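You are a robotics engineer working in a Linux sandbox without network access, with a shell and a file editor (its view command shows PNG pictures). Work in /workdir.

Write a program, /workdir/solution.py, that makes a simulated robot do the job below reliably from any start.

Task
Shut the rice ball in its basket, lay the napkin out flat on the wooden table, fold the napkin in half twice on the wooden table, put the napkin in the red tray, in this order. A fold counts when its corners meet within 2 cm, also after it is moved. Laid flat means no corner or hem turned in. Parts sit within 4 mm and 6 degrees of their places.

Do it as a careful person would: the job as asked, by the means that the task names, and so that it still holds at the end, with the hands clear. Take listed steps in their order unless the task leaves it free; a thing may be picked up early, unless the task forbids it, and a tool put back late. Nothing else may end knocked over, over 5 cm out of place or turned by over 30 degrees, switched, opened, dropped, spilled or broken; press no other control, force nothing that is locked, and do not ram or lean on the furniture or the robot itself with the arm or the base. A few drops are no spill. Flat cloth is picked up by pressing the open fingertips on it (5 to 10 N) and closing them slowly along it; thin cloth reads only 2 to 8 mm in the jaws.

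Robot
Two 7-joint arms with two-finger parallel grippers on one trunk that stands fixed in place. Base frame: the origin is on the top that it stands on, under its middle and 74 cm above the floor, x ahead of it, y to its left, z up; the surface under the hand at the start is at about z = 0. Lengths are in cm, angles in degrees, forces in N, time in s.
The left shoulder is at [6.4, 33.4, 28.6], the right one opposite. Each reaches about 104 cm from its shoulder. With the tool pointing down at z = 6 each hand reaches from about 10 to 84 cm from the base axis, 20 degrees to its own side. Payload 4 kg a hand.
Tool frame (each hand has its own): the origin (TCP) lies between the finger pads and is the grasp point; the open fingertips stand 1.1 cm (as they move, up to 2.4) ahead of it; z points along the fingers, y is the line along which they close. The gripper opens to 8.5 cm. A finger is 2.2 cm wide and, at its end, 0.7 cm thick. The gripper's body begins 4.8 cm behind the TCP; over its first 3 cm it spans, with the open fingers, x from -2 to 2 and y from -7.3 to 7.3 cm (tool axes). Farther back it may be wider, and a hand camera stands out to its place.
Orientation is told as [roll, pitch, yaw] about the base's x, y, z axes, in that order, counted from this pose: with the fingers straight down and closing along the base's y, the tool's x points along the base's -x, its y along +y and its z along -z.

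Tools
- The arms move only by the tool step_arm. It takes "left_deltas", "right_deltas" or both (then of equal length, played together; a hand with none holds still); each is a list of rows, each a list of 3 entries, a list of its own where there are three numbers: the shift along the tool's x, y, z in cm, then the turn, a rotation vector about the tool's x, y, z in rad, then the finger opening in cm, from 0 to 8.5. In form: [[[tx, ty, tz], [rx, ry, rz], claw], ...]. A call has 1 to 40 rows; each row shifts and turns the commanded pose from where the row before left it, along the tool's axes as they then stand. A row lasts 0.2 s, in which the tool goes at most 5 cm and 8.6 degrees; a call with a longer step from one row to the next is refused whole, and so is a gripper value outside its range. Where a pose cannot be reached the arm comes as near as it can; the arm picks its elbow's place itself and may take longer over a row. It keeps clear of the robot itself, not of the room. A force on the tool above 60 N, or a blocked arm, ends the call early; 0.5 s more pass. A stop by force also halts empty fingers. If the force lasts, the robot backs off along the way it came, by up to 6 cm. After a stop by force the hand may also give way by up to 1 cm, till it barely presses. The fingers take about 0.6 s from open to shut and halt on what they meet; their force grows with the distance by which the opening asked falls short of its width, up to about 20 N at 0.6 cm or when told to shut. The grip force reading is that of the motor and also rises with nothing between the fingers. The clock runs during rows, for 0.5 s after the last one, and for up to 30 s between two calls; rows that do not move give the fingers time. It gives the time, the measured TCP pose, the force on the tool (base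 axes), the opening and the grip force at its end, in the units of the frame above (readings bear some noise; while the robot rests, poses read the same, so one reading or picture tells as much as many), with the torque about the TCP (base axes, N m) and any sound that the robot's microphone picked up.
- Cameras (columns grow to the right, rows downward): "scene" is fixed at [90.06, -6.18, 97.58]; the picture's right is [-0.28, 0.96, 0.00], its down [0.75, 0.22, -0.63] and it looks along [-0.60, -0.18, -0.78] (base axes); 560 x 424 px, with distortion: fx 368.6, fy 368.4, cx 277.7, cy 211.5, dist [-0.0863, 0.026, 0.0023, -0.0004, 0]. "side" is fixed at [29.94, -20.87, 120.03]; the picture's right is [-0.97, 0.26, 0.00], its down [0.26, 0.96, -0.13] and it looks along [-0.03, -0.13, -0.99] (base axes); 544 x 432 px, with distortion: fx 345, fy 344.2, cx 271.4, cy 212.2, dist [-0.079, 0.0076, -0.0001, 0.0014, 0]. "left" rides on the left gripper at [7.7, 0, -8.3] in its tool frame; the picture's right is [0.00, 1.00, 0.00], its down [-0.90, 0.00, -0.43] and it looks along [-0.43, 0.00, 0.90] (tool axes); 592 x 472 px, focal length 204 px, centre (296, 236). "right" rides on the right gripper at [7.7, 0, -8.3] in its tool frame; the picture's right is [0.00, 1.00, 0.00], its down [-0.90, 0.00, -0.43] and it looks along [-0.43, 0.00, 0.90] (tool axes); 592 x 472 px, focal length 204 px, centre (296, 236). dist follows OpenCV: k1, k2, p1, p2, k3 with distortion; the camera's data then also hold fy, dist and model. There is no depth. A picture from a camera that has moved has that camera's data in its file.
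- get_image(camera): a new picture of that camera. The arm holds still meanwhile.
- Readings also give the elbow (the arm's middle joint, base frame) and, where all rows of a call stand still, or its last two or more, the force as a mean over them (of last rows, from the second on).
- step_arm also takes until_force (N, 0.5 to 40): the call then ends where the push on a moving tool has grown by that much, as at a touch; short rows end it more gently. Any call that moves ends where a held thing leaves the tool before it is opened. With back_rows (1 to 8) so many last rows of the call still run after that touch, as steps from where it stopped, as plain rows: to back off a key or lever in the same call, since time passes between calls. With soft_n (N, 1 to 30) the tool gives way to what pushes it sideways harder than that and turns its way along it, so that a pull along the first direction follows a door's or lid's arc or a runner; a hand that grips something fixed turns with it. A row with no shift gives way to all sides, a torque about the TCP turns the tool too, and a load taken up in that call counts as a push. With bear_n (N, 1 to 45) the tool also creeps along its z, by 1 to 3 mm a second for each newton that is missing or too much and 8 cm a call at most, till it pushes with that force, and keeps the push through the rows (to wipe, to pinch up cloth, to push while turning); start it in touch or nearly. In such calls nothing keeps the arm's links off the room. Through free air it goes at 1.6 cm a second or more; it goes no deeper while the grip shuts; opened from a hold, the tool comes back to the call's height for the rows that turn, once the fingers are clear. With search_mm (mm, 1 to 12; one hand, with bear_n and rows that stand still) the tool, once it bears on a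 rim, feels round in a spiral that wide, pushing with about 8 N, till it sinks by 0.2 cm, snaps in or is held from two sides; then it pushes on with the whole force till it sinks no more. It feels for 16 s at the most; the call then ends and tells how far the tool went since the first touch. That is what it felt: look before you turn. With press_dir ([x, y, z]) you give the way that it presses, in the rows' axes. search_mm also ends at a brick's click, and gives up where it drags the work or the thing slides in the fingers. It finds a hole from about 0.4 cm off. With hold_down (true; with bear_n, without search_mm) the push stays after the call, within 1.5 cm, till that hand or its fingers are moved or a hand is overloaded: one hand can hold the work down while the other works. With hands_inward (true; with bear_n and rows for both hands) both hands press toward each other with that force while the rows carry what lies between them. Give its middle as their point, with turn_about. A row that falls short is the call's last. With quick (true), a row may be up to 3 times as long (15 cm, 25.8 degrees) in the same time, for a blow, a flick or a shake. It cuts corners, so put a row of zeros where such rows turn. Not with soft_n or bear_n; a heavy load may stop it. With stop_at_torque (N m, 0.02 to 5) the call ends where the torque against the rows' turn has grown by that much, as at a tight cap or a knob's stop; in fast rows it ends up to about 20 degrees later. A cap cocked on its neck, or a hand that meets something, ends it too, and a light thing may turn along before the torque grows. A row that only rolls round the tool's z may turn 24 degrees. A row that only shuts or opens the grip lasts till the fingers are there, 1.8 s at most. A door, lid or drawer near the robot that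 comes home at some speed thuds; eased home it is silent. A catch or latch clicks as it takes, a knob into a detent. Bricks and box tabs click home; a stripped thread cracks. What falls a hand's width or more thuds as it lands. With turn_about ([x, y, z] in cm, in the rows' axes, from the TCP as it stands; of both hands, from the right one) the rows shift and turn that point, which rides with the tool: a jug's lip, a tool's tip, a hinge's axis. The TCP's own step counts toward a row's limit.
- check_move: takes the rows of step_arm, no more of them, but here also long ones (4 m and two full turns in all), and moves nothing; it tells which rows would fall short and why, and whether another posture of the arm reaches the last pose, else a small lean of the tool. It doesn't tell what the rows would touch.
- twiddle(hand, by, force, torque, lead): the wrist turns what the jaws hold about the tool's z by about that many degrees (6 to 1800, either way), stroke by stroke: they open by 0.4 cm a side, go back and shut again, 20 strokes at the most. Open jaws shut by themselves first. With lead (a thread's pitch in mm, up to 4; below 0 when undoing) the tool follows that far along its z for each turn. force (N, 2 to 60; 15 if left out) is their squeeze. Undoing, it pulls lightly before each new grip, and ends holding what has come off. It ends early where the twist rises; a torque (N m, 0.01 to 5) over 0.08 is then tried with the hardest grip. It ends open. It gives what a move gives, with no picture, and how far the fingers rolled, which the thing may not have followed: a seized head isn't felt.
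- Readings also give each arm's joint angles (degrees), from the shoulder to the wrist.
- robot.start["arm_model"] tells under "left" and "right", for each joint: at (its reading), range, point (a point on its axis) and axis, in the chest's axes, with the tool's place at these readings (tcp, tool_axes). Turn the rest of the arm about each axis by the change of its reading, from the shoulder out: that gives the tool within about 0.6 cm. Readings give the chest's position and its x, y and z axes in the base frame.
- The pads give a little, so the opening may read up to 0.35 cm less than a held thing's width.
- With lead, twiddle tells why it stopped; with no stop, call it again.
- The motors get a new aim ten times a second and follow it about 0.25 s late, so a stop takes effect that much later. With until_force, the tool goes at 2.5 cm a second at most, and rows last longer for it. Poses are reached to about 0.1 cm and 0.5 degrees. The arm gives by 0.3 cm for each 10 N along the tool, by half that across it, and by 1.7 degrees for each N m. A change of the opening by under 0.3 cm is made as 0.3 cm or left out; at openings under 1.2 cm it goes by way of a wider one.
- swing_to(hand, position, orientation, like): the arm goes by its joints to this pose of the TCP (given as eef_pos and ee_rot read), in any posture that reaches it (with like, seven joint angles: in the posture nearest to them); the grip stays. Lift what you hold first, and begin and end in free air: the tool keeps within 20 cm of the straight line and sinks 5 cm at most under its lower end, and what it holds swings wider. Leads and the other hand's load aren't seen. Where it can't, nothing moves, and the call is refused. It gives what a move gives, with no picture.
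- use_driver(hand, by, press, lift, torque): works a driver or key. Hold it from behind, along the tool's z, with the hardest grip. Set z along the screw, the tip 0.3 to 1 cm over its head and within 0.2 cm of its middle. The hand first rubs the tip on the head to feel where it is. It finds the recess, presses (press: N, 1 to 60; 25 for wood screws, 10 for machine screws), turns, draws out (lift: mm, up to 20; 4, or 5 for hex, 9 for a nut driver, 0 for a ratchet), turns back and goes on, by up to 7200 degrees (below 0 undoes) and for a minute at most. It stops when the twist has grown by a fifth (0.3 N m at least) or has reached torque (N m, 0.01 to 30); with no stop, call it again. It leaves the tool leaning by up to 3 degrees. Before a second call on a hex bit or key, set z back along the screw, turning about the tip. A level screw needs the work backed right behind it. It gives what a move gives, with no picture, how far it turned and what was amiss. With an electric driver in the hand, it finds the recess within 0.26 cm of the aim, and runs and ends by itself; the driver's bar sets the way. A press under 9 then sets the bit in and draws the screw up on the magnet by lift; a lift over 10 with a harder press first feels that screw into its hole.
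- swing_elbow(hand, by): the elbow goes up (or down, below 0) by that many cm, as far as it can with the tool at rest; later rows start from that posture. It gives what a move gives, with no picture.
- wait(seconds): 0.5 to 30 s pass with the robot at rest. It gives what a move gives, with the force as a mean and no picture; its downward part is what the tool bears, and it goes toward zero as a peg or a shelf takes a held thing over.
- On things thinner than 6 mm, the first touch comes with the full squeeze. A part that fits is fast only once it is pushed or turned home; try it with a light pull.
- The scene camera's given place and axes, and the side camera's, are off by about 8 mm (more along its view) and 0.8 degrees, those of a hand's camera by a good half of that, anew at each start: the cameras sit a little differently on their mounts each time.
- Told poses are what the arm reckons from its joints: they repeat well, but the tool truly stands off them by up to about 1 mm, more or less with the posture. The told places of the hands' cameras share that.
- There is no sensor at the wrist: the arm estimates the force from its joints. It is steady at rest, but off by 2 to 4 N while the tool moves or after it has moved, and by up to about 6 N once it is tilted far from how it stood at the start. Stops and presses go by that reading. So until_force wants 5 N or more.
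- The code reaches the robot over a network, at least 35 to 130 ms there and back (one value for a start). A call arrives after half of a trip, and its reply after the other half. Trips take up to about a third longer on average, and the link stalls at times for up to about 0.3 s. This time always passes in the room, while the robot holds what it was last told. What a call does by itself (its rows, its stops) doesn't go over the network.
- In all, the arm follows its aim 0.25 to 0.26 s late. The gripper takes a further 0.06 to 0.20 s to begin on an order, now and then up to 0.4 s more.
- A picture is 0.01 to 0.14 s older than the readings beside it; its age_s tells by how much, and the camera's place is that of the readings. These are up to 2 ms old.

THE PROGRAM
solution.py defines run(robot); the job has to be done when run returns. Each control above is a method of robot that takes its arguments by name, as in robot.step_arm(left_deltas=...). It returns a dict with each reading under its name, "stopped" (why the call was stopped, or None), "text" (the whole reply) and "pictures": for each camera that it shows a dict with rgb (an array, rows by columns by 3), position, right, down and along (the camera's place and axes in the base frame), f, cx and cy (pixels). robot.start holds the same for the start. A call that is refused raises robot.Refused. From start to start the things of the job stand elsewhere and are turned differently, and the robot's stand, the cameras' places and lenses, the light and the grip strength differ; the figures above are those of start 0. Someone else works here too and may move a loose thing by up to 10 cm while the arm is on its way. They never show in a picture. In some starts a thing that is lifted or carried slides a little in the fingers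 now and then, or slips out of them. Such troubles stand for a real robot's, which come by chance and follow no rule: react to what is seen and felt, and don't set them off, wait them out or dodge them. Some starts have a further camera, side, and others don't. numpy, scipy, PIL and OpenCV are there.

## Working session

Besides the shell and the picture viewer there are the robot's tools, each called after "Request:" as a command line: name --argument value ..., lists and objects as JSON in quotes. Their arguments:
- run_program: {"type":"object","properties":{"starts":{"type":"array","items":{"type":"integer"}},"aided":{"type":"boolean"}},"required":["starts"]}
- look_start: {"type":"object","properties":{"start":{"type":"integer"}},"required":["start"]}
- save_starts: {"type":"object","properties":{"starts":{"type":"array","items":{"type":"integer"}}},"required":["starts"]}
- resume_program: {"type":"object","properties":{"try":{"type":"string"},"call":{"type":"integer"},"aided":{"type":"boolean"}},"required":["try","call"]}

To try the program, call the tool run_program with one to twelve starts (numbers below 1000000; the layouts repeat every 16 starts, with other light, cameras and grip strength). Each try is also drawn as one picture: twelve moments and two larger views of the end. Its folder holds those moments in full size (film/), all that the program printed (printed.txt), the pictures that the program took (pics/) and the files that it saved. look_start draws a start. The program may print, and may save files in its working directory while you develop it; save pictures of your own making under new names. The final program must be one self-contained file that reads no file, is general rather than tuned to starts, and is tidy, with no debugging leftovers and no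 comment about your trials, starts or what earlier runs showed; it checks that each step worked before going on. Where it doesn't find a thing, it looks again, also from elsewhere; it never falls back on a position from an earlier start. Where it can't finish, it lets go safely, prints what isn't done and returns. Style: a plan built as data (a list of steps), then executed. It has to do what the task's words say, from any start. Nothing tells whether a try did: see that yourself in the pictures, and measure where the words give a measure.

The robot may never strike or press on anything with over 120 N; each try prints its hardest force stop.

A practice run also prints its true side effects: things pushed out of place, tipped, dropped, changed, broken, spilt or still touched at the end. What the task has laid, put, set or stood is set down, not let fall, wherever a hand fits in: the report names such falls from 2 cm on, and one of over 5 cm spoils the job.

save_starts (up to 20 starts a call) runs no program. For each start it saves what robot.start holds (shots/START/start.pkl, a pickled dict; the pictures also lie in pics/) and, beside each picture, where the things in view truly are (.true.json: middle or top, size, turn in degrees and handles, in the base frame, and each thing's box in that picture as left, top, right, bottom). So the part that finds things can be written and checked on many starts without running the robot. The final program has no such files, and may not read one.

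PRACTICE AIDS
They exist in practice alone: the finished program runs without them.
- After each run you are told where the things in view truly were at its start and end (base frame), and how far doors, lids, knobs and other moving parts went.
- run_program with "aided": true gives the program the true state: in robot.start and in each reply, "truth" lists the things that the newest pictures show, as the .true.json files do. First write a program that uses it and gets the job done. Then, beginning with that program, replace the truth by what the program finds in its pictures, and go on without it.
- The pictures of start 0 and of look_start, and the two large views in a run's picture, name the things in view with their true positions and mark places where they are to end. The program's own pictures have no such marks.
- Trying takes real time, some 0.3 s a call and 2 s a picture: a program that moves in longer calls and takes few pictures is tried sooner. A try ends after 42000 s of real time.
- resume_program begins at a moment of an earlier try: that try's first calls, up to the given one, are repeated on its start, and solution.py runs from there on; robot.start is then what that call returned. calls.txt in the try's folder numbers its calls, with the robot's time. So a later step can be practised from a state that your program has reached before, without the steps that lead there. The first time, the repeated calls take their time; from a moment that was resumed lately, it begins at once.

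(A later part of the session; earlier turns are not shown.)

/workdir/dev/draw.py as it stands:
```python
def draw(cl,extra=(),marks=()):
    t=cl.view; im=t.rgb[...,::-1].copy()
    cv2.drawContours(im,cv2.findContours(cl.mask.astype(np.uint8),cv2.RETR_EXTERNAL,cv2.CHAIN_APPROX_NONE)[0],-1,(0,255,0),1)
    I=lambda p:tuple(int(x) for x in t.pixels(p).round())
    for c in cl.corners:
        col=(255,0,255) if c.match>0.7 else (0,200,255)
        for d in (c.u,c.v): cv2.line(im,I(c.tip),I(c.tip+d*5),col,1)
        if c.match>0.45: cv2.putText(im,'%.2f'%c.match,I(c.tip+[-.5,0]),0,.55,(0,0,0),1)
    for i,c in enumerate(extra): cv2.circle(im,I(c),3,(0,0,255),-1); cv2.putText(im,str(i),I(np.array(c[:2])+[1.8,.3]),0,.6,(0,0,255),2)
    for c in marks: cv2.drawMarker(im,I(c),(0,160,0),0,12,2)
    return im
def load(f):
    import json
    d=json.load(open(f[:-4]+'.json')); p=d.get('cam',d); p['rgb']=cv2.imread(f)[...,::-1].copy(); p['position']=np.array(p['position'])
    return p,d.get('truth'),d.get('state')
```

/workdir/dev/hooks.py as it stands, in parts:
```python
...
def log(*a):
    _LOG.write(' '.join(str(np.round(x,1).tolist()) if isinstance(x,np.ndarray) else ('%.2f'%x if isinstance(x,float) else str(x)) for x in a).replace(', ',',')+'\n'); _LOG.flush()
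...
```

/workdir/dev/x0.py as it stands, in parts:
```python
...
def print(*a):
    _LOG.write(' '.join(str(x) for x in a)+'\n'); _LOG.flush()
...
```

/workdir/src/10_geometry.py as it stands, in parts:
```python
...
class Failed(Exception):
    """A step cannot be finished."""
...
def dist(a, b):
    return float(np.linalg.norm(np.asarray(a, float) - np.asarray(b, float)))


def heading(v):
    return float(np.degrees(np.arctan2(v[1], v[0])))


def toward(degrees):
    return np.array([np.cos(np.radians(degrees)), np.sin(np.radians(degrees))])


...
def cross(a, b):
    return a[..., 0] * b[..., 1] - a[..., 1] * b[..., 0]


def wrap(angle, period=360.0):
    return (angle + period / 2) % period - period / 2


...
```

View /workdir/v/a.png

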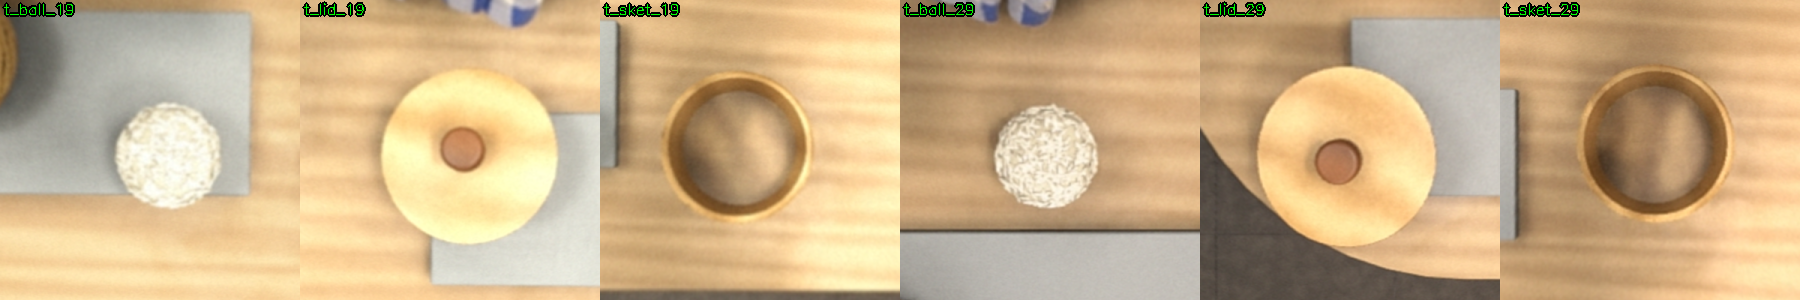

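```bash
cd /workdir && cat > src/30_views.py <<'E'


# ---------------------------------------------------------------- pictures

def camera_axes(picture):
    return np.array([picture["right"], picture["down"], picture["along"]], float)


def project(picture, points):
    """Pixels of points in the base frame."""
    q = (np.asarray(points, float) - picture["position"]) @ camera_axes(picture).T
    depth = np.maximum(q[..., 2], 1e-3)
    x, y = q[..., 0] / depth, q[..., 1] / depth
    if "dist" in picture:
        k1, k2, p1, p2, k3 = picture["dist"]
        r2 = np.minimum(x * x + y * y, 2.0)
        k = 1 + r2 * (k1 + r2 * (k2 + r2 * k3))
        x, y = (x * k + 2 * p1 * x * y + p2 * (r2 + 2 * x * x),
                y * k + p1 * (r2 + 2 * y * y) + 2 * p2 * x * y)
    return np.stack([picture["f"] * x + picture["cx"],
                     picture.get("fy", picture["f"]) * y + picture["cy"]], -1)


def remounted(picture, mount):
    """The picture with its camera shifted (cm) and turned (degrees) in the camera's own axes."""
    axes = camera_axes(picture)
    right, down, along = Rotation.from_rotvec(mount[3:], degrees=True).as_matrix().T @ axes
    return dict(picture, position=picture["position"] + mount[:3] @ axes, right=right, down=down, along=along)


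def mount_error(pictures, places, z):
    """How a hand camera must be remounted so that its pictures agree on points at height z."""
    rays = [(np.c_[p, np.full(len(p), z)] - picture["position"]) @ camera_axes(picture).T
            for picture, p in zip(pictures, places)]

    def misses(mount):
        spots = []
        for picture, ray in zip(pictures, rays):
            camera = remounted(picture, mount)
            way = ray @ camera_axes(camera)
            spots.append(camera["position"][:2] + way[:, :2] * (z - camera["position"][2]) / way[:, 2:])
        return np.r_[(spots - np.mean(spots, 0)).ravel() / 0.05, mount / [0.3, 0.3, 0.4, 0.4, 0.4, 0.4]]

    return least_squares(misses, np.zeros(6), loss="soft_l1", f_scale=2.0).x


def sample(image, pixels):
    pixels = np.asarray(pixels, np.float32)
    flat = pixels.reshape(-1, pixels.shape[-2], 2) if pixels.ndim > 2 else pixels.reshape(1, -1, 2)
    values = cv2.remap(image, flat[..., 0], flat[..., 1], cv2.INTER_LINEAR, borderMode=cv2.BORDER_REPLICATE)
    return values.reshape(pixels.shape[:-1] + image.shape[2:])


class TopView:
    """A picture redrawn as seen from straight above, for what lies at one height."""

    def __init__(self, picture, centre, half, z=0.1, step=0.1):
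        self.picture, self.step = picture, step
        self.origin = np.asarray(centre, float)[:2] - half
        rows, columns = np.mgrid[0:int(2 * half / step), 0:int(2 * half / step)]
        self.grid = self.origin + np.stack([rows, columns], -1) * step
        pixels = project(picture, np.dstack([self.grid, np.full(rows.shape, z)])).astype(np.float32)
        height, width = picture["rgb"].shape[:2]
        self.seen = ((pixels > 0) & (pixels < [width - 1, height - 1])).all(-1)
        self.rgb = cv2.remap(picture["rgb"], pixels[..., 0], pixels[..., 1], cv2.INTER_CUBIC,
                             borderMode=cv2.BORDER_REPLICATE)
        smooth = cv2.GaussianBlur(self.rgb.astype(np.float32), (0, 0), 1.0) + 6.0
        self.light = smooth.mean(-1)
        self.warmth = np.log(smooth[..., 0] / smooth[..., 2])
        self.redness = np.log(smooth[..., 0] / smooth[..., 1])

    def place(self, pixels):
        return self.origin + np.asarray(pixels, float)[..., ::-1] * self.step

    def pixels(self, places):
        return ((np.asarray(places, float)[..., :2] - self.origin) / self.step)[..., ::-1]

    def at(self, image, places):
        return sample(image.astype(np.float32), self.pixels(places))

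    def morph(self, mask, operation, radius):
        disc = cv2.getStructuringElement(cv2.MORPH_ELLIPSE, (2 * max(1, round(radius / self.step)) + 1,) * 2)
        return cv2.morphologyEx(mask.astype(np.uint8), operation, disc) > 0

    def distance_from(self, mask):
        return cv2.distanceTransform((~mask).astype(np.uint8), cv2.DIST_L2, 5) * self.step

    def band(self, inner, outer):
        """A kernel that averages over a ring, and the angle of each of its cells."""
        reach = int(outer / self.step) + 1
        x, y = np.mgrid[-reach:reach + 1, -reach:reach + 1] * self.step
        weight = np.clip(np.minimum(np.hypot(x, y) - inner, outer - np.hypot(x, y)) / self.step + 0.5, 0, 1)
        return weight / weight.sum(), np.arctan2(y, x)

    def mean(self, image, inner, outer):
        return cv2.filter2D(image.astype(np.float32), -1, self.band(inner, outer)[0])

    def roundness(self, inner, outer):
        """From -1 to 1, how well the edges in a ring around each place run along that ring."""
        slopes = np.array([np.gradient(layer, self.step) for layer in (np.log(self.light), self.warmth)])
        xx, yy, xy = ((slopes[:, i] * slopes[:, k]).sum(0) for i, k in ((0, 0), (1, 1), (0, 1)))
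        weight, angle = self.band(inner, outer)
        power = (xx + yy + 0.05) / np.maximum(self.seen, 1e-6)
        return (cv2.filter2D((xx - yy) / power, -1, weight * np.cos(2 * angle))
                + cv2.filter2D(2 * xy / power, -1, weight * np.sin(2 * angle)))

    def peak(self, score, least):
        """The middle of the highest hill of the score, if it is that high."""
        if score.max() < least:
            return None
        top = self.grid.reshape(-1, 2)[score.argmax()]
        weight = np.maximum(score - 0.8 * score.max(), 0) * (np.linalg.norm(self.grid - top, axis=-1) < 0.8)
        return (self.grid * weight[..., None]).sum((0, 1)) / weight.sum()

    def outline(self, mask):
        """The border of the mask's largest part, anticlockwise, a point every millimetre."""
        contours = cv2.findContours(mask.astype(np.uint8), cv2.RETR_EXTERNAL, cv2.CHAIN_APPROX_NONE)[0]
        points = self.place(max(contours, key=cv2.contourArea)[:, 0])
        if cross(points, np.roll(points, -1, 0)).sum() < 0:
            points = points[::-1]
        points = gaussian_filter1d(points, 1.5, axis=0, mode="wrap")
        points = np.vstack([points, points[:1]])
        run = np.r_[0.0, np.cumsum(np.linalg.norm(np.diff(points, axis=0), axis=1))]
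        marks = np.arange(0.0, run[-1], 0.1)
        return np.c_[np.interp(marks, run, points[:, 0]), np.interp(marks, run, points[:, 1])]


def filled_part(mask, weights):
    """The connected part of the mask that holds most of the weights, holes filled."""
    count, labels = cv2.connectedComponents(mask.astype(np.uint8))
    part = np.zeros(mask.shape, np.uint8)
    if count > 1:
        best = 1 + np.argmax(np.bincount(labels.ravel(), weights.ravel(), count)[1:])
        contours = cv2.findContours((labels == best).astype(np.uint8), cv2.RETR_EXTERNAL, cv2.CHAIN_APPROX_NONE)[0]
        cv2.drawContours(part, contours, -1, 1, -1)
    return part > 0


def fit_line(points):
    """A point on the line through the points, and its direction from first to last."""
    middle = points.mean(0)
    way = np.linalg.svd(points - middle, full_matrices=False)[2][0]
    return middle, way if way @ (points[-1] - points[0]) > 0 else -way
E
cat > src/32_things_view.py <<'E'


# ---------------------------------------------------------------- seeing the table and what stands on it

BALL_RADIUS, BALL_MIDDLE = 2.65, 2.2
BASKET_RIM, BASKET_FLOOR = 8.0, 3.4
LID_RADIUS, LID_TOP, KNOB_RADIUS, KNOB_TOP = 4.7, 3.8, 1.1, 6.0
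LID_SEAT = 4.6           # height of the lid's lower edge when it sits on the basket
BOARD = 1.0              # thickness of the board that things may stand on
TRAY, TRAY_RIM, TRAY_FLOOR = 25.0, 2.0, 0.4

Tray = namedtuple("Tray", "middle turn")


class Table(namedtuple("Table", "front left right")):
    """The x of the table's front edge and the y of its two ends."""

    def holds(self, places, margin=0.0):
        x, y = places[..., 0], places[..., 1]
        return (x < self.front + margin) & (y < self.left + margin) & (y > self.right - margin)

    def wood(self, view):
        """Warmth, redness and light of the bare top in a view."""
        top = view.seen & self.holds(view.grid)
        top &= view.warmth > np.percentile(view.warmth[top], 70) - 0.15
        return [np.median(layer[top]) for layer in (view.warmth, view.redness, view.light)]


def table_edges(picture, side):
    """The front edge and the left (side 1) or right (side -1) end, seen from above the table."""
    view = TopView(picture, picture["position"], 50.0, 0.0, 0.25)
    ahead, across = np.moveaxis(view.grid - picture["position"][:2], -1, 0)
    under = (abs(ahead + 3.0) < 12.0) & (abs(across) < 30.0)
    warmth, light = np.percentile(view.warmth[under], 40), np.median(view.light[under])
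    wood = view.seen & (view.warmth > warmth - 0.2) & (view.light > 0.55 * light - 50.0 * (view.warmth - warmth))
    top = filled_part(view.morph(view.morph(wood, cv2.MORPH_OPEN, 0.5), cv2.MORPH_CLOSE, 1.0), under)
    fronts = np.where(top, view.grid[..., 0], -np.inf).max(0)[abs(across[0] * side + 12.0) < 18.0]
    ends = np.where(top, view.grid[..., 1] * side, -np.inf).max(1)[abs(ahead[:, 0] + 8.0) < 9.0]
    front, end = np.median(fronts), np.median(ends)
    steady = min(np.mean(abs(fronts - front) < 1.0), np.mean(abs(ends - end) < 1.5)) > 0.4
    within = max(front - picture["position"][0], end - picture["position"][1] * side) < 47.0
    return (float(front), float(end * side)) if steady and within else None


def find_tray(picture, table, centre, half):
    view = TopView(picture, centre, half, TRAY_RIM, 0.15)
    red = view.seen & table.holds(view.grid, 6.0) & (view.redness > table.wood(view)[1] + 0.4)
    red = filled_part(view.morph(red, cv2.MORPH_CLOSE, 0.6), red)
    if red.sum() < 100:
        return None
    middle, sides, turn = cv2.minAreaRect(view.outline(red).astype(np.float32))
    return Tray(np.array(middle), wrap(turn, 90.0)) if np.abs(np.subtract(sides, TRAY)).max() < 2.0 else None


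def find_ball(picture, table, centre, half, foot=BOARD / 2):
    """A round, pale, bright patch with nothing blue in it."""
    view = TopView(picture, centre, half, foot + BALL_MIDDLE + 0.6)
    warmth, _, light = table.wood(view)
    pale = (abs(view.warmth - warmth + 0.38) < 0.24) & (view.light > 0.6 * light)
    fits = table.holds(view.grid, 2.0) & (view.mean(pale, -1.0, BALL_RADIUS - 0.6) > 0.8)
    return view.peak(view.roundness(BALL_RADIUS - 0.25, BALL_RADIUS + 0.25) * fits, 0.3)


def knob_contrast(view):
    """How much darker and redder each place is than the ring around it."""
    shade = view.redness - 0.5 * np.log(view.light)
    return view.mean(shade, -1.0, KNOB_RADIUS - 0.2) - view.mean(shade, KNOB_RADIUS + 0.7, KNOB_RADIUS + 1.7)


def find_lid(picture, table, centre, half, foot=BOARD / 2):
    """The place of the knob: a small dark round in the middle of a large one."""
    knobs = TopView(picture, centre, half, foot + KNOB_TOP - 0.3)
    discs = TopView(picture, centre, half, foot + LID_TOP)
    disc = cv2.dilate(discs.roundness(LID_RADIUS - 0.25, LID_RADIUS + 0.25), np.ones((13, 13)))
    warm = knobs.mean(knobs.warmth, -1.0, 3.0) > table.wood(discs)[0] - 0.25
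    fits = table.holds(knobs.grid, 1.0) & warm & (disc > 0.25) & (knob_contrast(knobs) > 0.15)
    return knobs.peak(knobs.roundness(KNOB_RADIUS - 0.2, KNOB_RADIUS + 0.2) * fits, 0.4)


def find_basket(picture, table, centre, half):
    """A wicker-coloured ring with no knob in its middle."""
    view = TopView(picture, centre, half, BASKET_RIM)
    knob = cv2.dilate(knob_contrast(TopView(picture, centre, half, KNOB_TOP)) *
                      (view.mean(view.warmth, 2.6, 3.4) < view.mean(view.warmth, -1.0, 2.0) + 0.1), np.ones((15, 15)))
    warm = view.mean(view.warmth, 3.3, 3.9) > table.wood(view)[0] - 0.05
    return view.peak(view.roundness(3.5, 4.1) * (table.holds(view.grid, 1.0) & warm & (knob < 0.15)), 0.3)


def board_under(picture, table, place, radius):
    """The share of a circle round a thing that runs over the board, and the heading toward that share."""
    view = TopView(picture, place, radius + 8.0, BOARD)
    warmth, _, light = table.wood(view)
    board = view.morph((abs(view.warmth - warmth + 0.45) < 0.2) & (view.light > 0.6 * light), cv2.MORPH_OPEN, 0.4)
    ring = np.array([toward(a) for a in range(0, 360, 5)])
    on_board = view.at(board, place + ring * radius) > 0.5
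    return float(on_board.mean()), heading(ring[on_board].sum(0))
E
cat > dev/t4.py <<'E'
import sys,glob,time,json
exec(''.join(open(f).read() for f in ['src/10_geometry.py','src/20_rig.py','src/30_views.py','src/32_things_view.py','dev/draw.py']))
PK=[]; old=TopView.peak
def peak(s,score,least):
    r=old(s,score,least); top=s.grid.reshape(-1,2)[score.argmax()]; PK.append((score.max(),(score*(np.linalg.norm(s.grid-top,axis=-1)>3)).max())); return r
TopView.peak=peak
for s in (16,17,18,19,22,23,24,25,26,27,28,29):
    fs=sorted(glob.glob('runs/010_start%d/p0*_right.png'%s)); pl,T,_=load(glob.glob('runs/010_start%d/p0*_left.png'%s)[0]); P=[load(f) for f in fs]; T=P[0][1]
    tb=T['wooden table']['top']; a,b=table_edges(pl,1),table_edges(P[0][0],-1); table=Table(tb[0]+39,tb[1]+69.5,tb[1]-69.5)
    tr=find_tray(pl,table,[35,10],35); f=lambda v:'None' if v is None else '%5.2f,%5.2f'%tuple(v)
    def err(fn,k,name,c,half,**o):
        p,T,_=P[k]; r=fn(p,table,c if c is not None else np.array(T[name]['centre'][:2])+1,half,**o); return '%s(%.2f/%.2f)'%('None' if r is None else '%.2f'%dist(r,T[name]['centre'][:2]),*PK[-1])
    B,L,K='sticky rice ball','woven lid','rice basket'; c=[40,-68]
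    print(s,'tab',f(a and np.array(a)-[table.front,table.left]),f(b and np.array(b)-[table.front,table.right]),'tray',f(tr and tr.middle-T['red tray']['centre'][:2]),tr and round(wrap(tr.turn-T['red tray']['yaw'],90),1),'| far',err(find_ball,0,B,c,32),err(find_lid,0,L,c,32),err(find_basket,0,K,c,32))
    ks=[find_basket(P[k][0],table,T[K]['centre'],12) for k in (1,2)]; m=mount_error([P[1][0],P[2][0]],[ks[0][None],ks[1][None]],8.0); P=[(remounted(p,m),t,_) for p,t,_ in P]
    bs=board_under(P[4][0],table,np.array(T[B]['centre'][:2]),3.5); ls=board_under(P[3][0],table,np.array(T[L]['centre'][:2]),5.8)
    print('    near K',err(find_basket,1,K,None,14),err(find_basket,6,K,None,14),err(find_basket,7,K,None,14),err(find_basket,10,K,None,14),'B',err(find_ball,4,B,None,14),err(find_ball,5,B,None,14),err(find_ball,7,B,None,14,foot=3.4),'L',err(find_lid,3,L,None,14),err(find_lid,8,L,None,14),err(find_lid,11,L,None,14,foot=4.6),'K?',err(find_basket,11,K,None,14),'sup %.2f z%.1f %.2f'%(bs[0],T[B]['centre'][2],ls[0]))
E
time python3 dev/t4.py
```

```text
16 tab  0.74, 0.80  0.68,-0.75 tray  0.08, 0.78 0.7 | far 0.09(0.53/0.25) 0.64(0.82/0.17) 0.19(0.76/0.33)
    near K 0.09(0.79/0.29) 0.11(0.81/0.22) 0.13(0.85/0.22) 0.27(0.50/0.25) B 0.13(0.60/0.25) 0.07(0.45/0.28) 0.06(0.66/0.27) L 0.36(0.85/0.00) 0.41(0.77/0.00) 0.14(0.84/-0.00) K? None(0.21/0.20) sup 0.28 z2.8 0.33
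17 tab None  1.24,-0.97 tray  0.47,-0.12 -0.3 | far 0.28(0.62/0.35) 0.13(0.80/0.35) 0.26(0.70/0.43)
    near K 0.11(0.80/0.18) 0.10(0.81/0.14) 0.11(0.81/0.14) 0.29(0.57/0.29) B 0.08(0.65/0.25) 0.13(0.43/0.26) None(0.00/0.00) L 0.32(0.83/0.00) 0.52(0.80/-0.00) 0.10(0.84/0.00) K? None(0.22/0.21) sup 0.00 z2.2 0.28
18 tab  2.01, 1.12  0.95,-0.28 tray  0.96, 0.50 0.7 | far 0.38(0.72/0.29) 0.79(0.71/0.02) 0.26(0.74/0.40)Traceback (most recent call last):
  File "/workdir/dev/t4.py", line 17, in <module>
    print('    near K',err(find_basket,1,K,None,14),err(find_basket,6,K,None,14),err(find_basket,7,K,None,14),err(find_basket,10,K,None,14),'B',err(find_ball,4,B,None,14),err(find_ball,5,B,None,14),err(find_ball,7,B,None,14,foot=3.4),'L',err(find_lid,3,L,None,14),err(find_lid,8,L,None,14),err(find_lid,11,L,None,14,foot=4.6),'K?',err(find_basket,11,K,None,14),'sup %.2f z%.1f %.2f'%(bs[0],T[B]['centre'][2],ls[0]))
                                                                                                                                                                                                                                                                                                  ~~~^^^^^^^^^^^^^^^^^^^^^^^^^^^^^^^^
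  File "/workdir/dev/t4.py", line 12, in err
    p,T,_=P[k]; r=fn(p,table,c if c is not None else np.array(T[name]['centre'][:2])+1,half,**o); return '%s(%.2f/%.2f)'%('None' if r is None else '%.2f'%dist(r,T[name]['centre'][:2]),*PK[-1])
                  ~~^^^^^^^^^^^^^^^^^^^^^^^^^^^^^^^^^^^^^^^^^^^^^^^^^^^^^^^^^^^^^^^^^^^^^^^^^^^^
  File "<string>", line 475, in find_lid
  File "<string>", line 425, in wood
    return _quantile_unchecked(
        a, q, axis, out, overwrite_input, method, keepdims, weights)
    return _ureduce(a,
                    func=_quantile_ureduce_func,
    ...<5 lines>...
                    overwrite_input=overwrite_input,
                    method=method)
    r = func(a, **kwargs)
    result = _quantile(arr,
                       quantiles=q,
    ...<2 lines>...
                       out=out,
                       weights=wgt)
    slices_having_nans = np.isnan(arr[-1, ...])
                                  ~~~^^^^^^^^^
IndexError: index -1 is out of bounds for axis 0 with size 0

real	0m4.104s
user	0m3.995s
sys	0m0.338s
```

```bash
cd /workdir && python3 - <<'E'
s=open('src/32_things_view.py').read()
old=s[s.index('    def wood(self, view):'):s.index('def table_edges')]
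new='''    def wood(self, picture):
        """Warmth, redness and light of the bare top in a picture."""
        view = TopView(picture, picture["position"], 30.0, 0.0, 0.5)
        top = view.seen & self.holds(view.grid) & (view.warmth > 0.2) & (view.redness < 0.5)
        if not top.any():
            raise Failed("the table is not in view")
        return [np.median(layer[top]) for layer in (view.warmth, view.redness, view.light)]


'''
s=s.replace(old,new).replace('table.wood(view)','table.wood(picture)').replace('table.wood(discs)','table.wood(picture)')
old=s[s.index('def table_edges'):s.index('def find_tray')]
new='''def table_edges(picture, side):
    """The front edge and the left (side 1) or right (side -1) end, seen from above the table."""
    view = TopView(picture, picture["position"], 50.0, 0.0, 0.25)
    ahead, across = np.moveaxis(view.grid - picture["position"][:2], -1, 0)
    under = (abs(ahead + 3.0) < 12.0) & (abs(across) < 30.0) & (view.redness < 0.5)
    warmth, light = np.percentile(view.warmth[under], 60), np.median(view.light[under])
    wood = view.seen & (view.warmth > warmth - 0.2) & ((view.light > 0.55 * light) | (view.warmth > warmth))
    top = filled_part(view.morph(view.morph(wood, cv2.MORPH_OPEN, 0.5), cv2.MORPH_CLOSE, 1.0), under)
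    fronts = np.where(top, view.grid[..., 0], -1e3).max(0)[abs(across[0] * side + 14.0) < 18.0]
    ends = np.where(top, view.grid[..., 1] * side, -1e3).max(1)[abs(ahead[:, 0] + 8.0) < 9.0]
    front, end = np.median(fronts), np.median(ends)
    steady = min(np.mean(abs(fronts - front) < 1.0), np.mean(abs(ends - end) < 1.5)) > 0.4
    within = max(front - picture["position"][0], end - picture["position"][1] * side) < 47.0
    return (float(front), float(end * side)) if steady and within else None


'''
s=s.replace(old,new)
open('src/32_things_view.py','w').write(s)
s=open('dev/t4.py').read()
s=s.replace("r=fn(p,table,c if c is not None else np.array(T[name]['centre'][:2])+1,half,**o)","r=fn(p,table,c if c is not None else np.array(T[name]['centre'][:2])+1,half,**o)")
open('dev/t4.py','w').write(s)
E
time python3 dev/t4.py 2>&1 | cut -c1-250
```

```text
16 tab  0.74, 0.55  0.93,-0.75 tray  0.08, 0.78 0.8 | far 0.09(0.53/0.25) 0.64(0.82/0.17) 0.19(0.76/0.33)
    near K 0.09(0.79/0.29) 0.11(0.81/0.22) 0.13(0.85/0.22) 0.27(0.50/0.25) B 0.13(0.60/0.25) 0.07(0.45/0.28) 0.06(0.66/0.27) L 0.36(0.85/0.00) 0.41(0.77/0.00) 0.14(0.84/-0.00) K? None(0.21/0.20) sup 0.29 z2.8 0.33
17 tab  1.95, 1.65  1.24,-0.97 tray  0.47,-0.12 -0.2 | far 0.28(0.62/0.35) 0.13(0.80/0.35) 0.26(0.70/0.43)
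    near K 0.11(0.80/0.18) 0.10(0.81/0.14) 0.11(0.81/0.14) 0.29(0.57/0.29) B 0.08(0.65/0.25) 0.13(0.43/0.26) None(0.27/0.25) L 0.32(0.83/0.00) 0.52(0.80/-0.00) 0.10(0.84/0.00) K? None(0.22/0.21) sup 0.24 z2.2 0.29
18 tab  2.01, 1.12  0.95,-0.28 tray  0.97, 0.49 0.7 | far 0.38(0.72/0.29) 0.79(0.71/0.02) 0.26(0.74/0.40)
    near K 0.02(0.84/0.19) 0.04(0.82/0.12) 0.03(0.82/0.12) 0.08(0.84/0.22) B 0.05(0.66/0.27) 0.24(0.52/0.26) 0.10(0.71/0.28) L 0.32(0.81/0.19) 0.28(0.80/0.13) None(-0.00/-0.00) K? 0.03(0.87/0.15) sup 0.03 z2.2 0.25
19 tab  1.27, 0.71  1.03,-1.96 tray  0.44, 0.52 -1.1 | far 0.92(0.67/0.30) 1.15(0.78/0.26) 1.37(0.79/0.46)
    near K 0.09(0.79/0.14) 0.08(0.74/0.14) 0.07(0.75/0.16) 0.27(0.61/0.22) B 0.17(0.58/0.28) 0.29(0.49/0.22) 0.35(0.76/0.27) L 0.34(0.82/0.00) 0.20(0.78/0.00) 0.14(0.79/0.00) K? None(0.23/0.14) sup 0.74 z3.2 0.31
22 tab  1.16,-0.05 None tray  0.14,-0.27 -0.2 | far 0.42(0.43/0.33) 0.52(0.67/0.12) 0.51(0.70/0.45)
    near K 0.04(0.80/0.16) 0.05(0.82/0.24) 0.04(0.81/0.14) 0.07(0.54/0.27) B 0.06(0.70/0.23) 0.45(0.65/0.20) 0.16(0.80/0.18) L 0.19(0.77/0.00) 0.66(0.76/0.00) 0.11(0.78/-0.00) K? None(0.20/0.19) sup 0.24 z2.7 0.19
23 tab  0.25, 0.49  0.88,-0.09 tray -0.75,-0.17 -0.1 | far 0.35(0.67/0.34) 0.68(0.79/0.39) 0.18(0.78/0.41)
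    near K 0.05(0.83/0.29) 0.08(0.84/0.26) 0.06(0.82/0.26) 0.23(0.61/0.31) B 0.04(0.57/0.25) 0.44(0.44/0.24) 0.29(0.77/0.28) L 0.43(0.81/0.00) 0.30(0.79/0.00) 0.08(0.79/0.00) K? None(0.22/0.18) sup 0.51 z3.2 0.28
24 tab  0.93, 1.30  1.74,-0.25 tray  0.06, 0.73 0.1 | far 1.16(0.53/0.23) 0.49(0.77/0.19) 1.03(0.71/0.47)
    near K 0.05(0.79/0.20) 0.03(0.81/0.15) 0.06(0.83/0.13) 0.32(0.62/0.25) B 0.35(0.46/0.23) 0.93(0.36/0.27) 0.36(0.59/0.27) L 0.29(0.85/0.00) 0.34(0.80/0.00) 0.04(0.86/0.00) K? None(0.19/0.17) sup 0.51 z3.2 0.28
25 tab  1.15, 0.73  1.72,-0.54 tray  0.07, 0.00 -0.4 | far 0.88(0.58/0.29) 0.57(0.72/0.26) 0.99(0.73/0.43)
    near K 0.03(0.82/0.17) 0.01(0.82/0.15) 0.05(0.82/0.19) 0.23(0.58/0.20) B 0.05(0.61/0.23) 0.40(0.47/0.24) 0.27(0.74/0.27) L 0.40(0.73/0.00) 0.58(0.76/-0.00) 0.15(0.74/0.00) K? None(0.23/0.16) sup 0.36 z2.8 0.32
26 tab  0.55, 1.54  0.10,-0.99 tray -0.35, 0.58 -0.1 | far 0.60(0.60/0.30) 0.94(0.66/0.20) 0.67(0.77/0.42)
    near K 0.07(0.83/0.24) 0.04(0.84/0.16) 0.07(0.89/0.15) 0.13(0.52/0.27) B 0.06(0.54/0.22) 0.08(0.50/0.31) 0.56(0.68/0.27) L 0.36(0.75/0.00) 0.44(0.73/0.00) 0.08(0.77/0.00) K? None(0.21/0.19) sup 0.25 z2.3 0.14
27 tab  0.92, 0.24  0.76,-1.00 tray  0.12, 0.28 0.1 | far 0.29(0.65/0.28) 0.54(0.72/0.20) 0.32(0.69/0.46)
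    near K 0.09(0.79/0.31) 0.11(0.77/0.25) 0.11(0.82/0.24) 0.16(0.55/0.23) B 0.08(0.59/0.24) 0.34(0.46/0.25) 0.30(0.56/0.15) L 0.31(0.85/0.00) 0.28(0.82/0.22) 0.05(0.87/0.00) K? None(0.22/0.20) sup 0.24 z2.2 0.24
28 tab  1.12, 0.60 None tray  0.53, 0.92 0.9 | far 0.14(0.52/0.29) 0.63(0.72/0.27) 0.22(0.77/0.44)
    near K 0.12(0.86/0.17) 0.10(0.84/0.17) 0.08(0.88/0.19) 0.16(0.63/0.25) B 0.08(0.46/0.20) 0.47(0.48/0.25) 0.17(0.72/0.27) L 0.32(0.77/-0.00) 0.22(0.74/0.00) 0.02(0.78/0.00) K? None(0.23/0.17) sup 0.36 z2.9 0.25
29 tab  0.27,-0.13  0.96,-0.97 tray -0.43,-0.09 0.3 | far 0.41(0.66/0.30) 0.18(0.81/0.20) 0.43(0.75/0.51)
    near K 0.09(0.81/0.13) 0.08(0.82/0.14) 0.06(0.85/0.13) 0.04(0.55/0.25) B 0.02(0.67/0.25) 0.14(0.52/0.36) 0.33(0.65/0.27) L 0.43(0.84/0.00) 0.39(0.81/0.00) 0.09(0.84/0.00) K? None(0.15/0.14) sup 0.00 z2.2 0.31
real	0m16.071s
user	0m15.640s
sys	0m0.891s
```

```bash
cd /workdir && for s in 0 1 2 3 4 5 6 7 8 9 10 11; do python3 - $s <<'E'
import sys,re,json,numpy as np
s=sys.argv[1]; t=open('runs/008_start%s/log.txt'%s).read()
v=re.search(r"'Q': '(.)','q': (\d+)",t).groups(); q=json.loads(re.search(r"Q (\[.*?\])",t).group(1)); g=re.search(r"PINCH (\[.*?\])",t).group(1)
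a=np.array(json.loads(re.search(r"NAP u0a (\[\[.*?\]\])",t).group(1)))
hs=[np.array(json.loads(m)) for m in re.findall(r"NAP hang (\[\[.*?\]\])",t)[:3]]
print(s,v,g,'Q-c0 on table %.1f'%np.linalg.norm(a[0,:2]-q),'drops',[np.round(np.linalg.norm(h-[32,7,44],axis=1)).astype(int).tolist() for h in hs])
E
done; grep -h '!!' runs/008_start*/log.txt | sed -E 's/.*!! //' | cut -c1-80 | sed -E 's/row [0-9]+/row/' | sort | uniq -c | sort -rn | head -8; ls runs/008_start1/film runs/008_start7/film | tr '\n' ' '; grep -E "^#1[0-9] " runs/008_start1/log.txt | cut -c1-90
```

```text
0 ('H', '9') [0.24] Q-c0 on table 17.7 drops [[30, 38, 22, 7], [31, 38, 22, 7], [31, 39, 22, 8]]
1 ('P', '9') [0.2] Q-c0 on table 8.5 drops [[22, 37, 31, 7], [22, 37, 30, 7], [23, 36, 30, 7]]
2 ('H', '12') [0.51] Q-c0 on table 7.8 drops [[17, 34, 31, 12], [18, 34, 32, 12]]
3 ('P', '12') [0.8] Q-c0 on table 9.0 drops [[16, 36, 33, 10], [17, 36, 33, 10], [14, 36, 32, 10]]
4 ('H', '9') [0.2] Q-c0 on table 7.6 drops [[20, 38, 32, 9]]
5 ('P', '9') [0.19] Q-c0 on table 10.0 drops [[21, 38, 31, 7]]
6 ('H', '12') [0.56] Q-c0 on table 7.2 drops [[16, 37, 35, 12], [21, 34, 30, 6], [22, 33, 30, 5]]
7 ('P', '12') [0.35] Q-c0 on table 3.3 drops [[8, 17, 28, 11]]
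8 ('H', '9') [0.21] Q-c0 on table 10.9 drops [[23, 38, 30, 7], [23, 38, 30, 7], [23, 39, 30, 7]]
9 ('P', '9') [0.21] Q-c0 on table 12.2 drops [[32, 40, 24, 8]]
10 ('H', '12') [0.24] Q-c0 on table 6.2 drops [[15, 35, 33, 12]]
11 ('P', '12') [0.5] Q-c0 on table 5.4 drops [[16, 33, 30, 11]]
     46 hardest press of base,trunk or arm so far: 52 N
     24 hardest press of base,trunk or arm so far: 52 N / stops so far: 2
     13 right hand out of reach,approached as far as the arm can: row
     11 left hand out of reach,approached as far as the arm can: row (row 1: the arm w
      8 left hand out of reach,approached as far as the arm can: row
      6 stopped in row (right hand): the force on the tool changed by as much as was a
      5 left hand out of reach,approached as far as the arm can: row (row 8: the arm w
      4 stopped in row (right hand): the force on the tool changed by as much as was 
runs/008_start1/film: 00_0s.png 01_23s.png 02_45s.png 03_67s.png 04_87s.png 05_110s.png 06_137s.png 07_163s.png 08_192s.png 09_228s.png 10_268s.png 11_315s.png  runs/008_start7/film: 00_0s.png 01_10s.png 02_10s.png 03_17s.png 04_23s.png 05_30s.png 06_30s.png 07_37s.png 08_44s.png 09_51s.png 10_51s.png 11_54s.png #10 pic right
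#11 t=30.3 step_ R [13.2,-65.7,6.4] [0,0,7] g5.03/0 F[0,0,0] el[20,-51,64] j7=-58 
#12 t=31.8 step_ R [13.2,-65.6,2.6] [0,0,7] g5.00/0 F[0,1,1] el[19,-54,62] j7=-52 
#13 t=33.4 step_ R [13.3,-65.7,2.2] [0,0,7] g5.03/2 F[-1,2,9] el[19,-55,62] j7=-51 
#14 t=36.3 step_ R [13.3,-65.7,2.6] [0,0,7] g0.20/43 F[1,2,7] el[19,-55,62] j7=-51 
#15 t=45.0 step_ R [32.2,2.6,46.8] [0,0,180] g0.20/43 F[2,1,-1] el[16,-22,68] j7=-55 
#16 t=46.1 step_ R [32.0,7.0,46.4] [0,0,180] g0.20/43 F[1,1,1] el[17,-18,66] j7=-59 
#17 t=50.9 step_ R [32.1,-36.0,10.3] [0,0,180] g0.20/43 F[0,1,0] el[18,-33,69] j7=13 
#18 t=53.2 step_ L [31.9,3.4,20.8] [0,8,90] g4.00/0 F[1,2,-1] el[17,29,69] j7=41 
#19 pic left
```

```bash
cd /workdir; ls; ls src dev runs
```

```text
__pycache__
dev
mont.py
pics
runs
shots
solution.py
src
start0
summ.py
v
dev:
build.sh
draw.py
e1.py
e2.py
e3.py
e4.py
e5.py
e6.py
e7.py
e8.py
e9.py
hooks.py
k0.py
k1.py
lg.sh
mock.py
pm.py
sum.sh
t1.py
t2.py
t3.py
t4.py
vis0.py
x0.py

runs:
002_start0
003_start0
003_start1
003_start2
003_start3
004_start0
005_start0
005_start1
005_start10
005_start3
005_start5
005_start6
005_start7
005_start8
006_start0
007_start0
007_start1
007_start10
007_start12
007_start13
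007_start14
007_start15
007_start3
007_start5
007_start6
007_start7
007_start8
008_start0
008_start1
008_start10
008_start11
008_start2
008_start3
008_start4
008_start5
008_start6
008_start7
008_start8
008_start9
009_start0
009_start5
009_start6
009_start9
010_start16
010_start17
010_start18
010_start19
010_start22
010_start23
010_start24
010_start25
010_start26
010_start27
010_start28
010_start29

src:
10_geometry.py
20_rig.py
30_views.py
32_things_view.py
35_cloth_view.py
```

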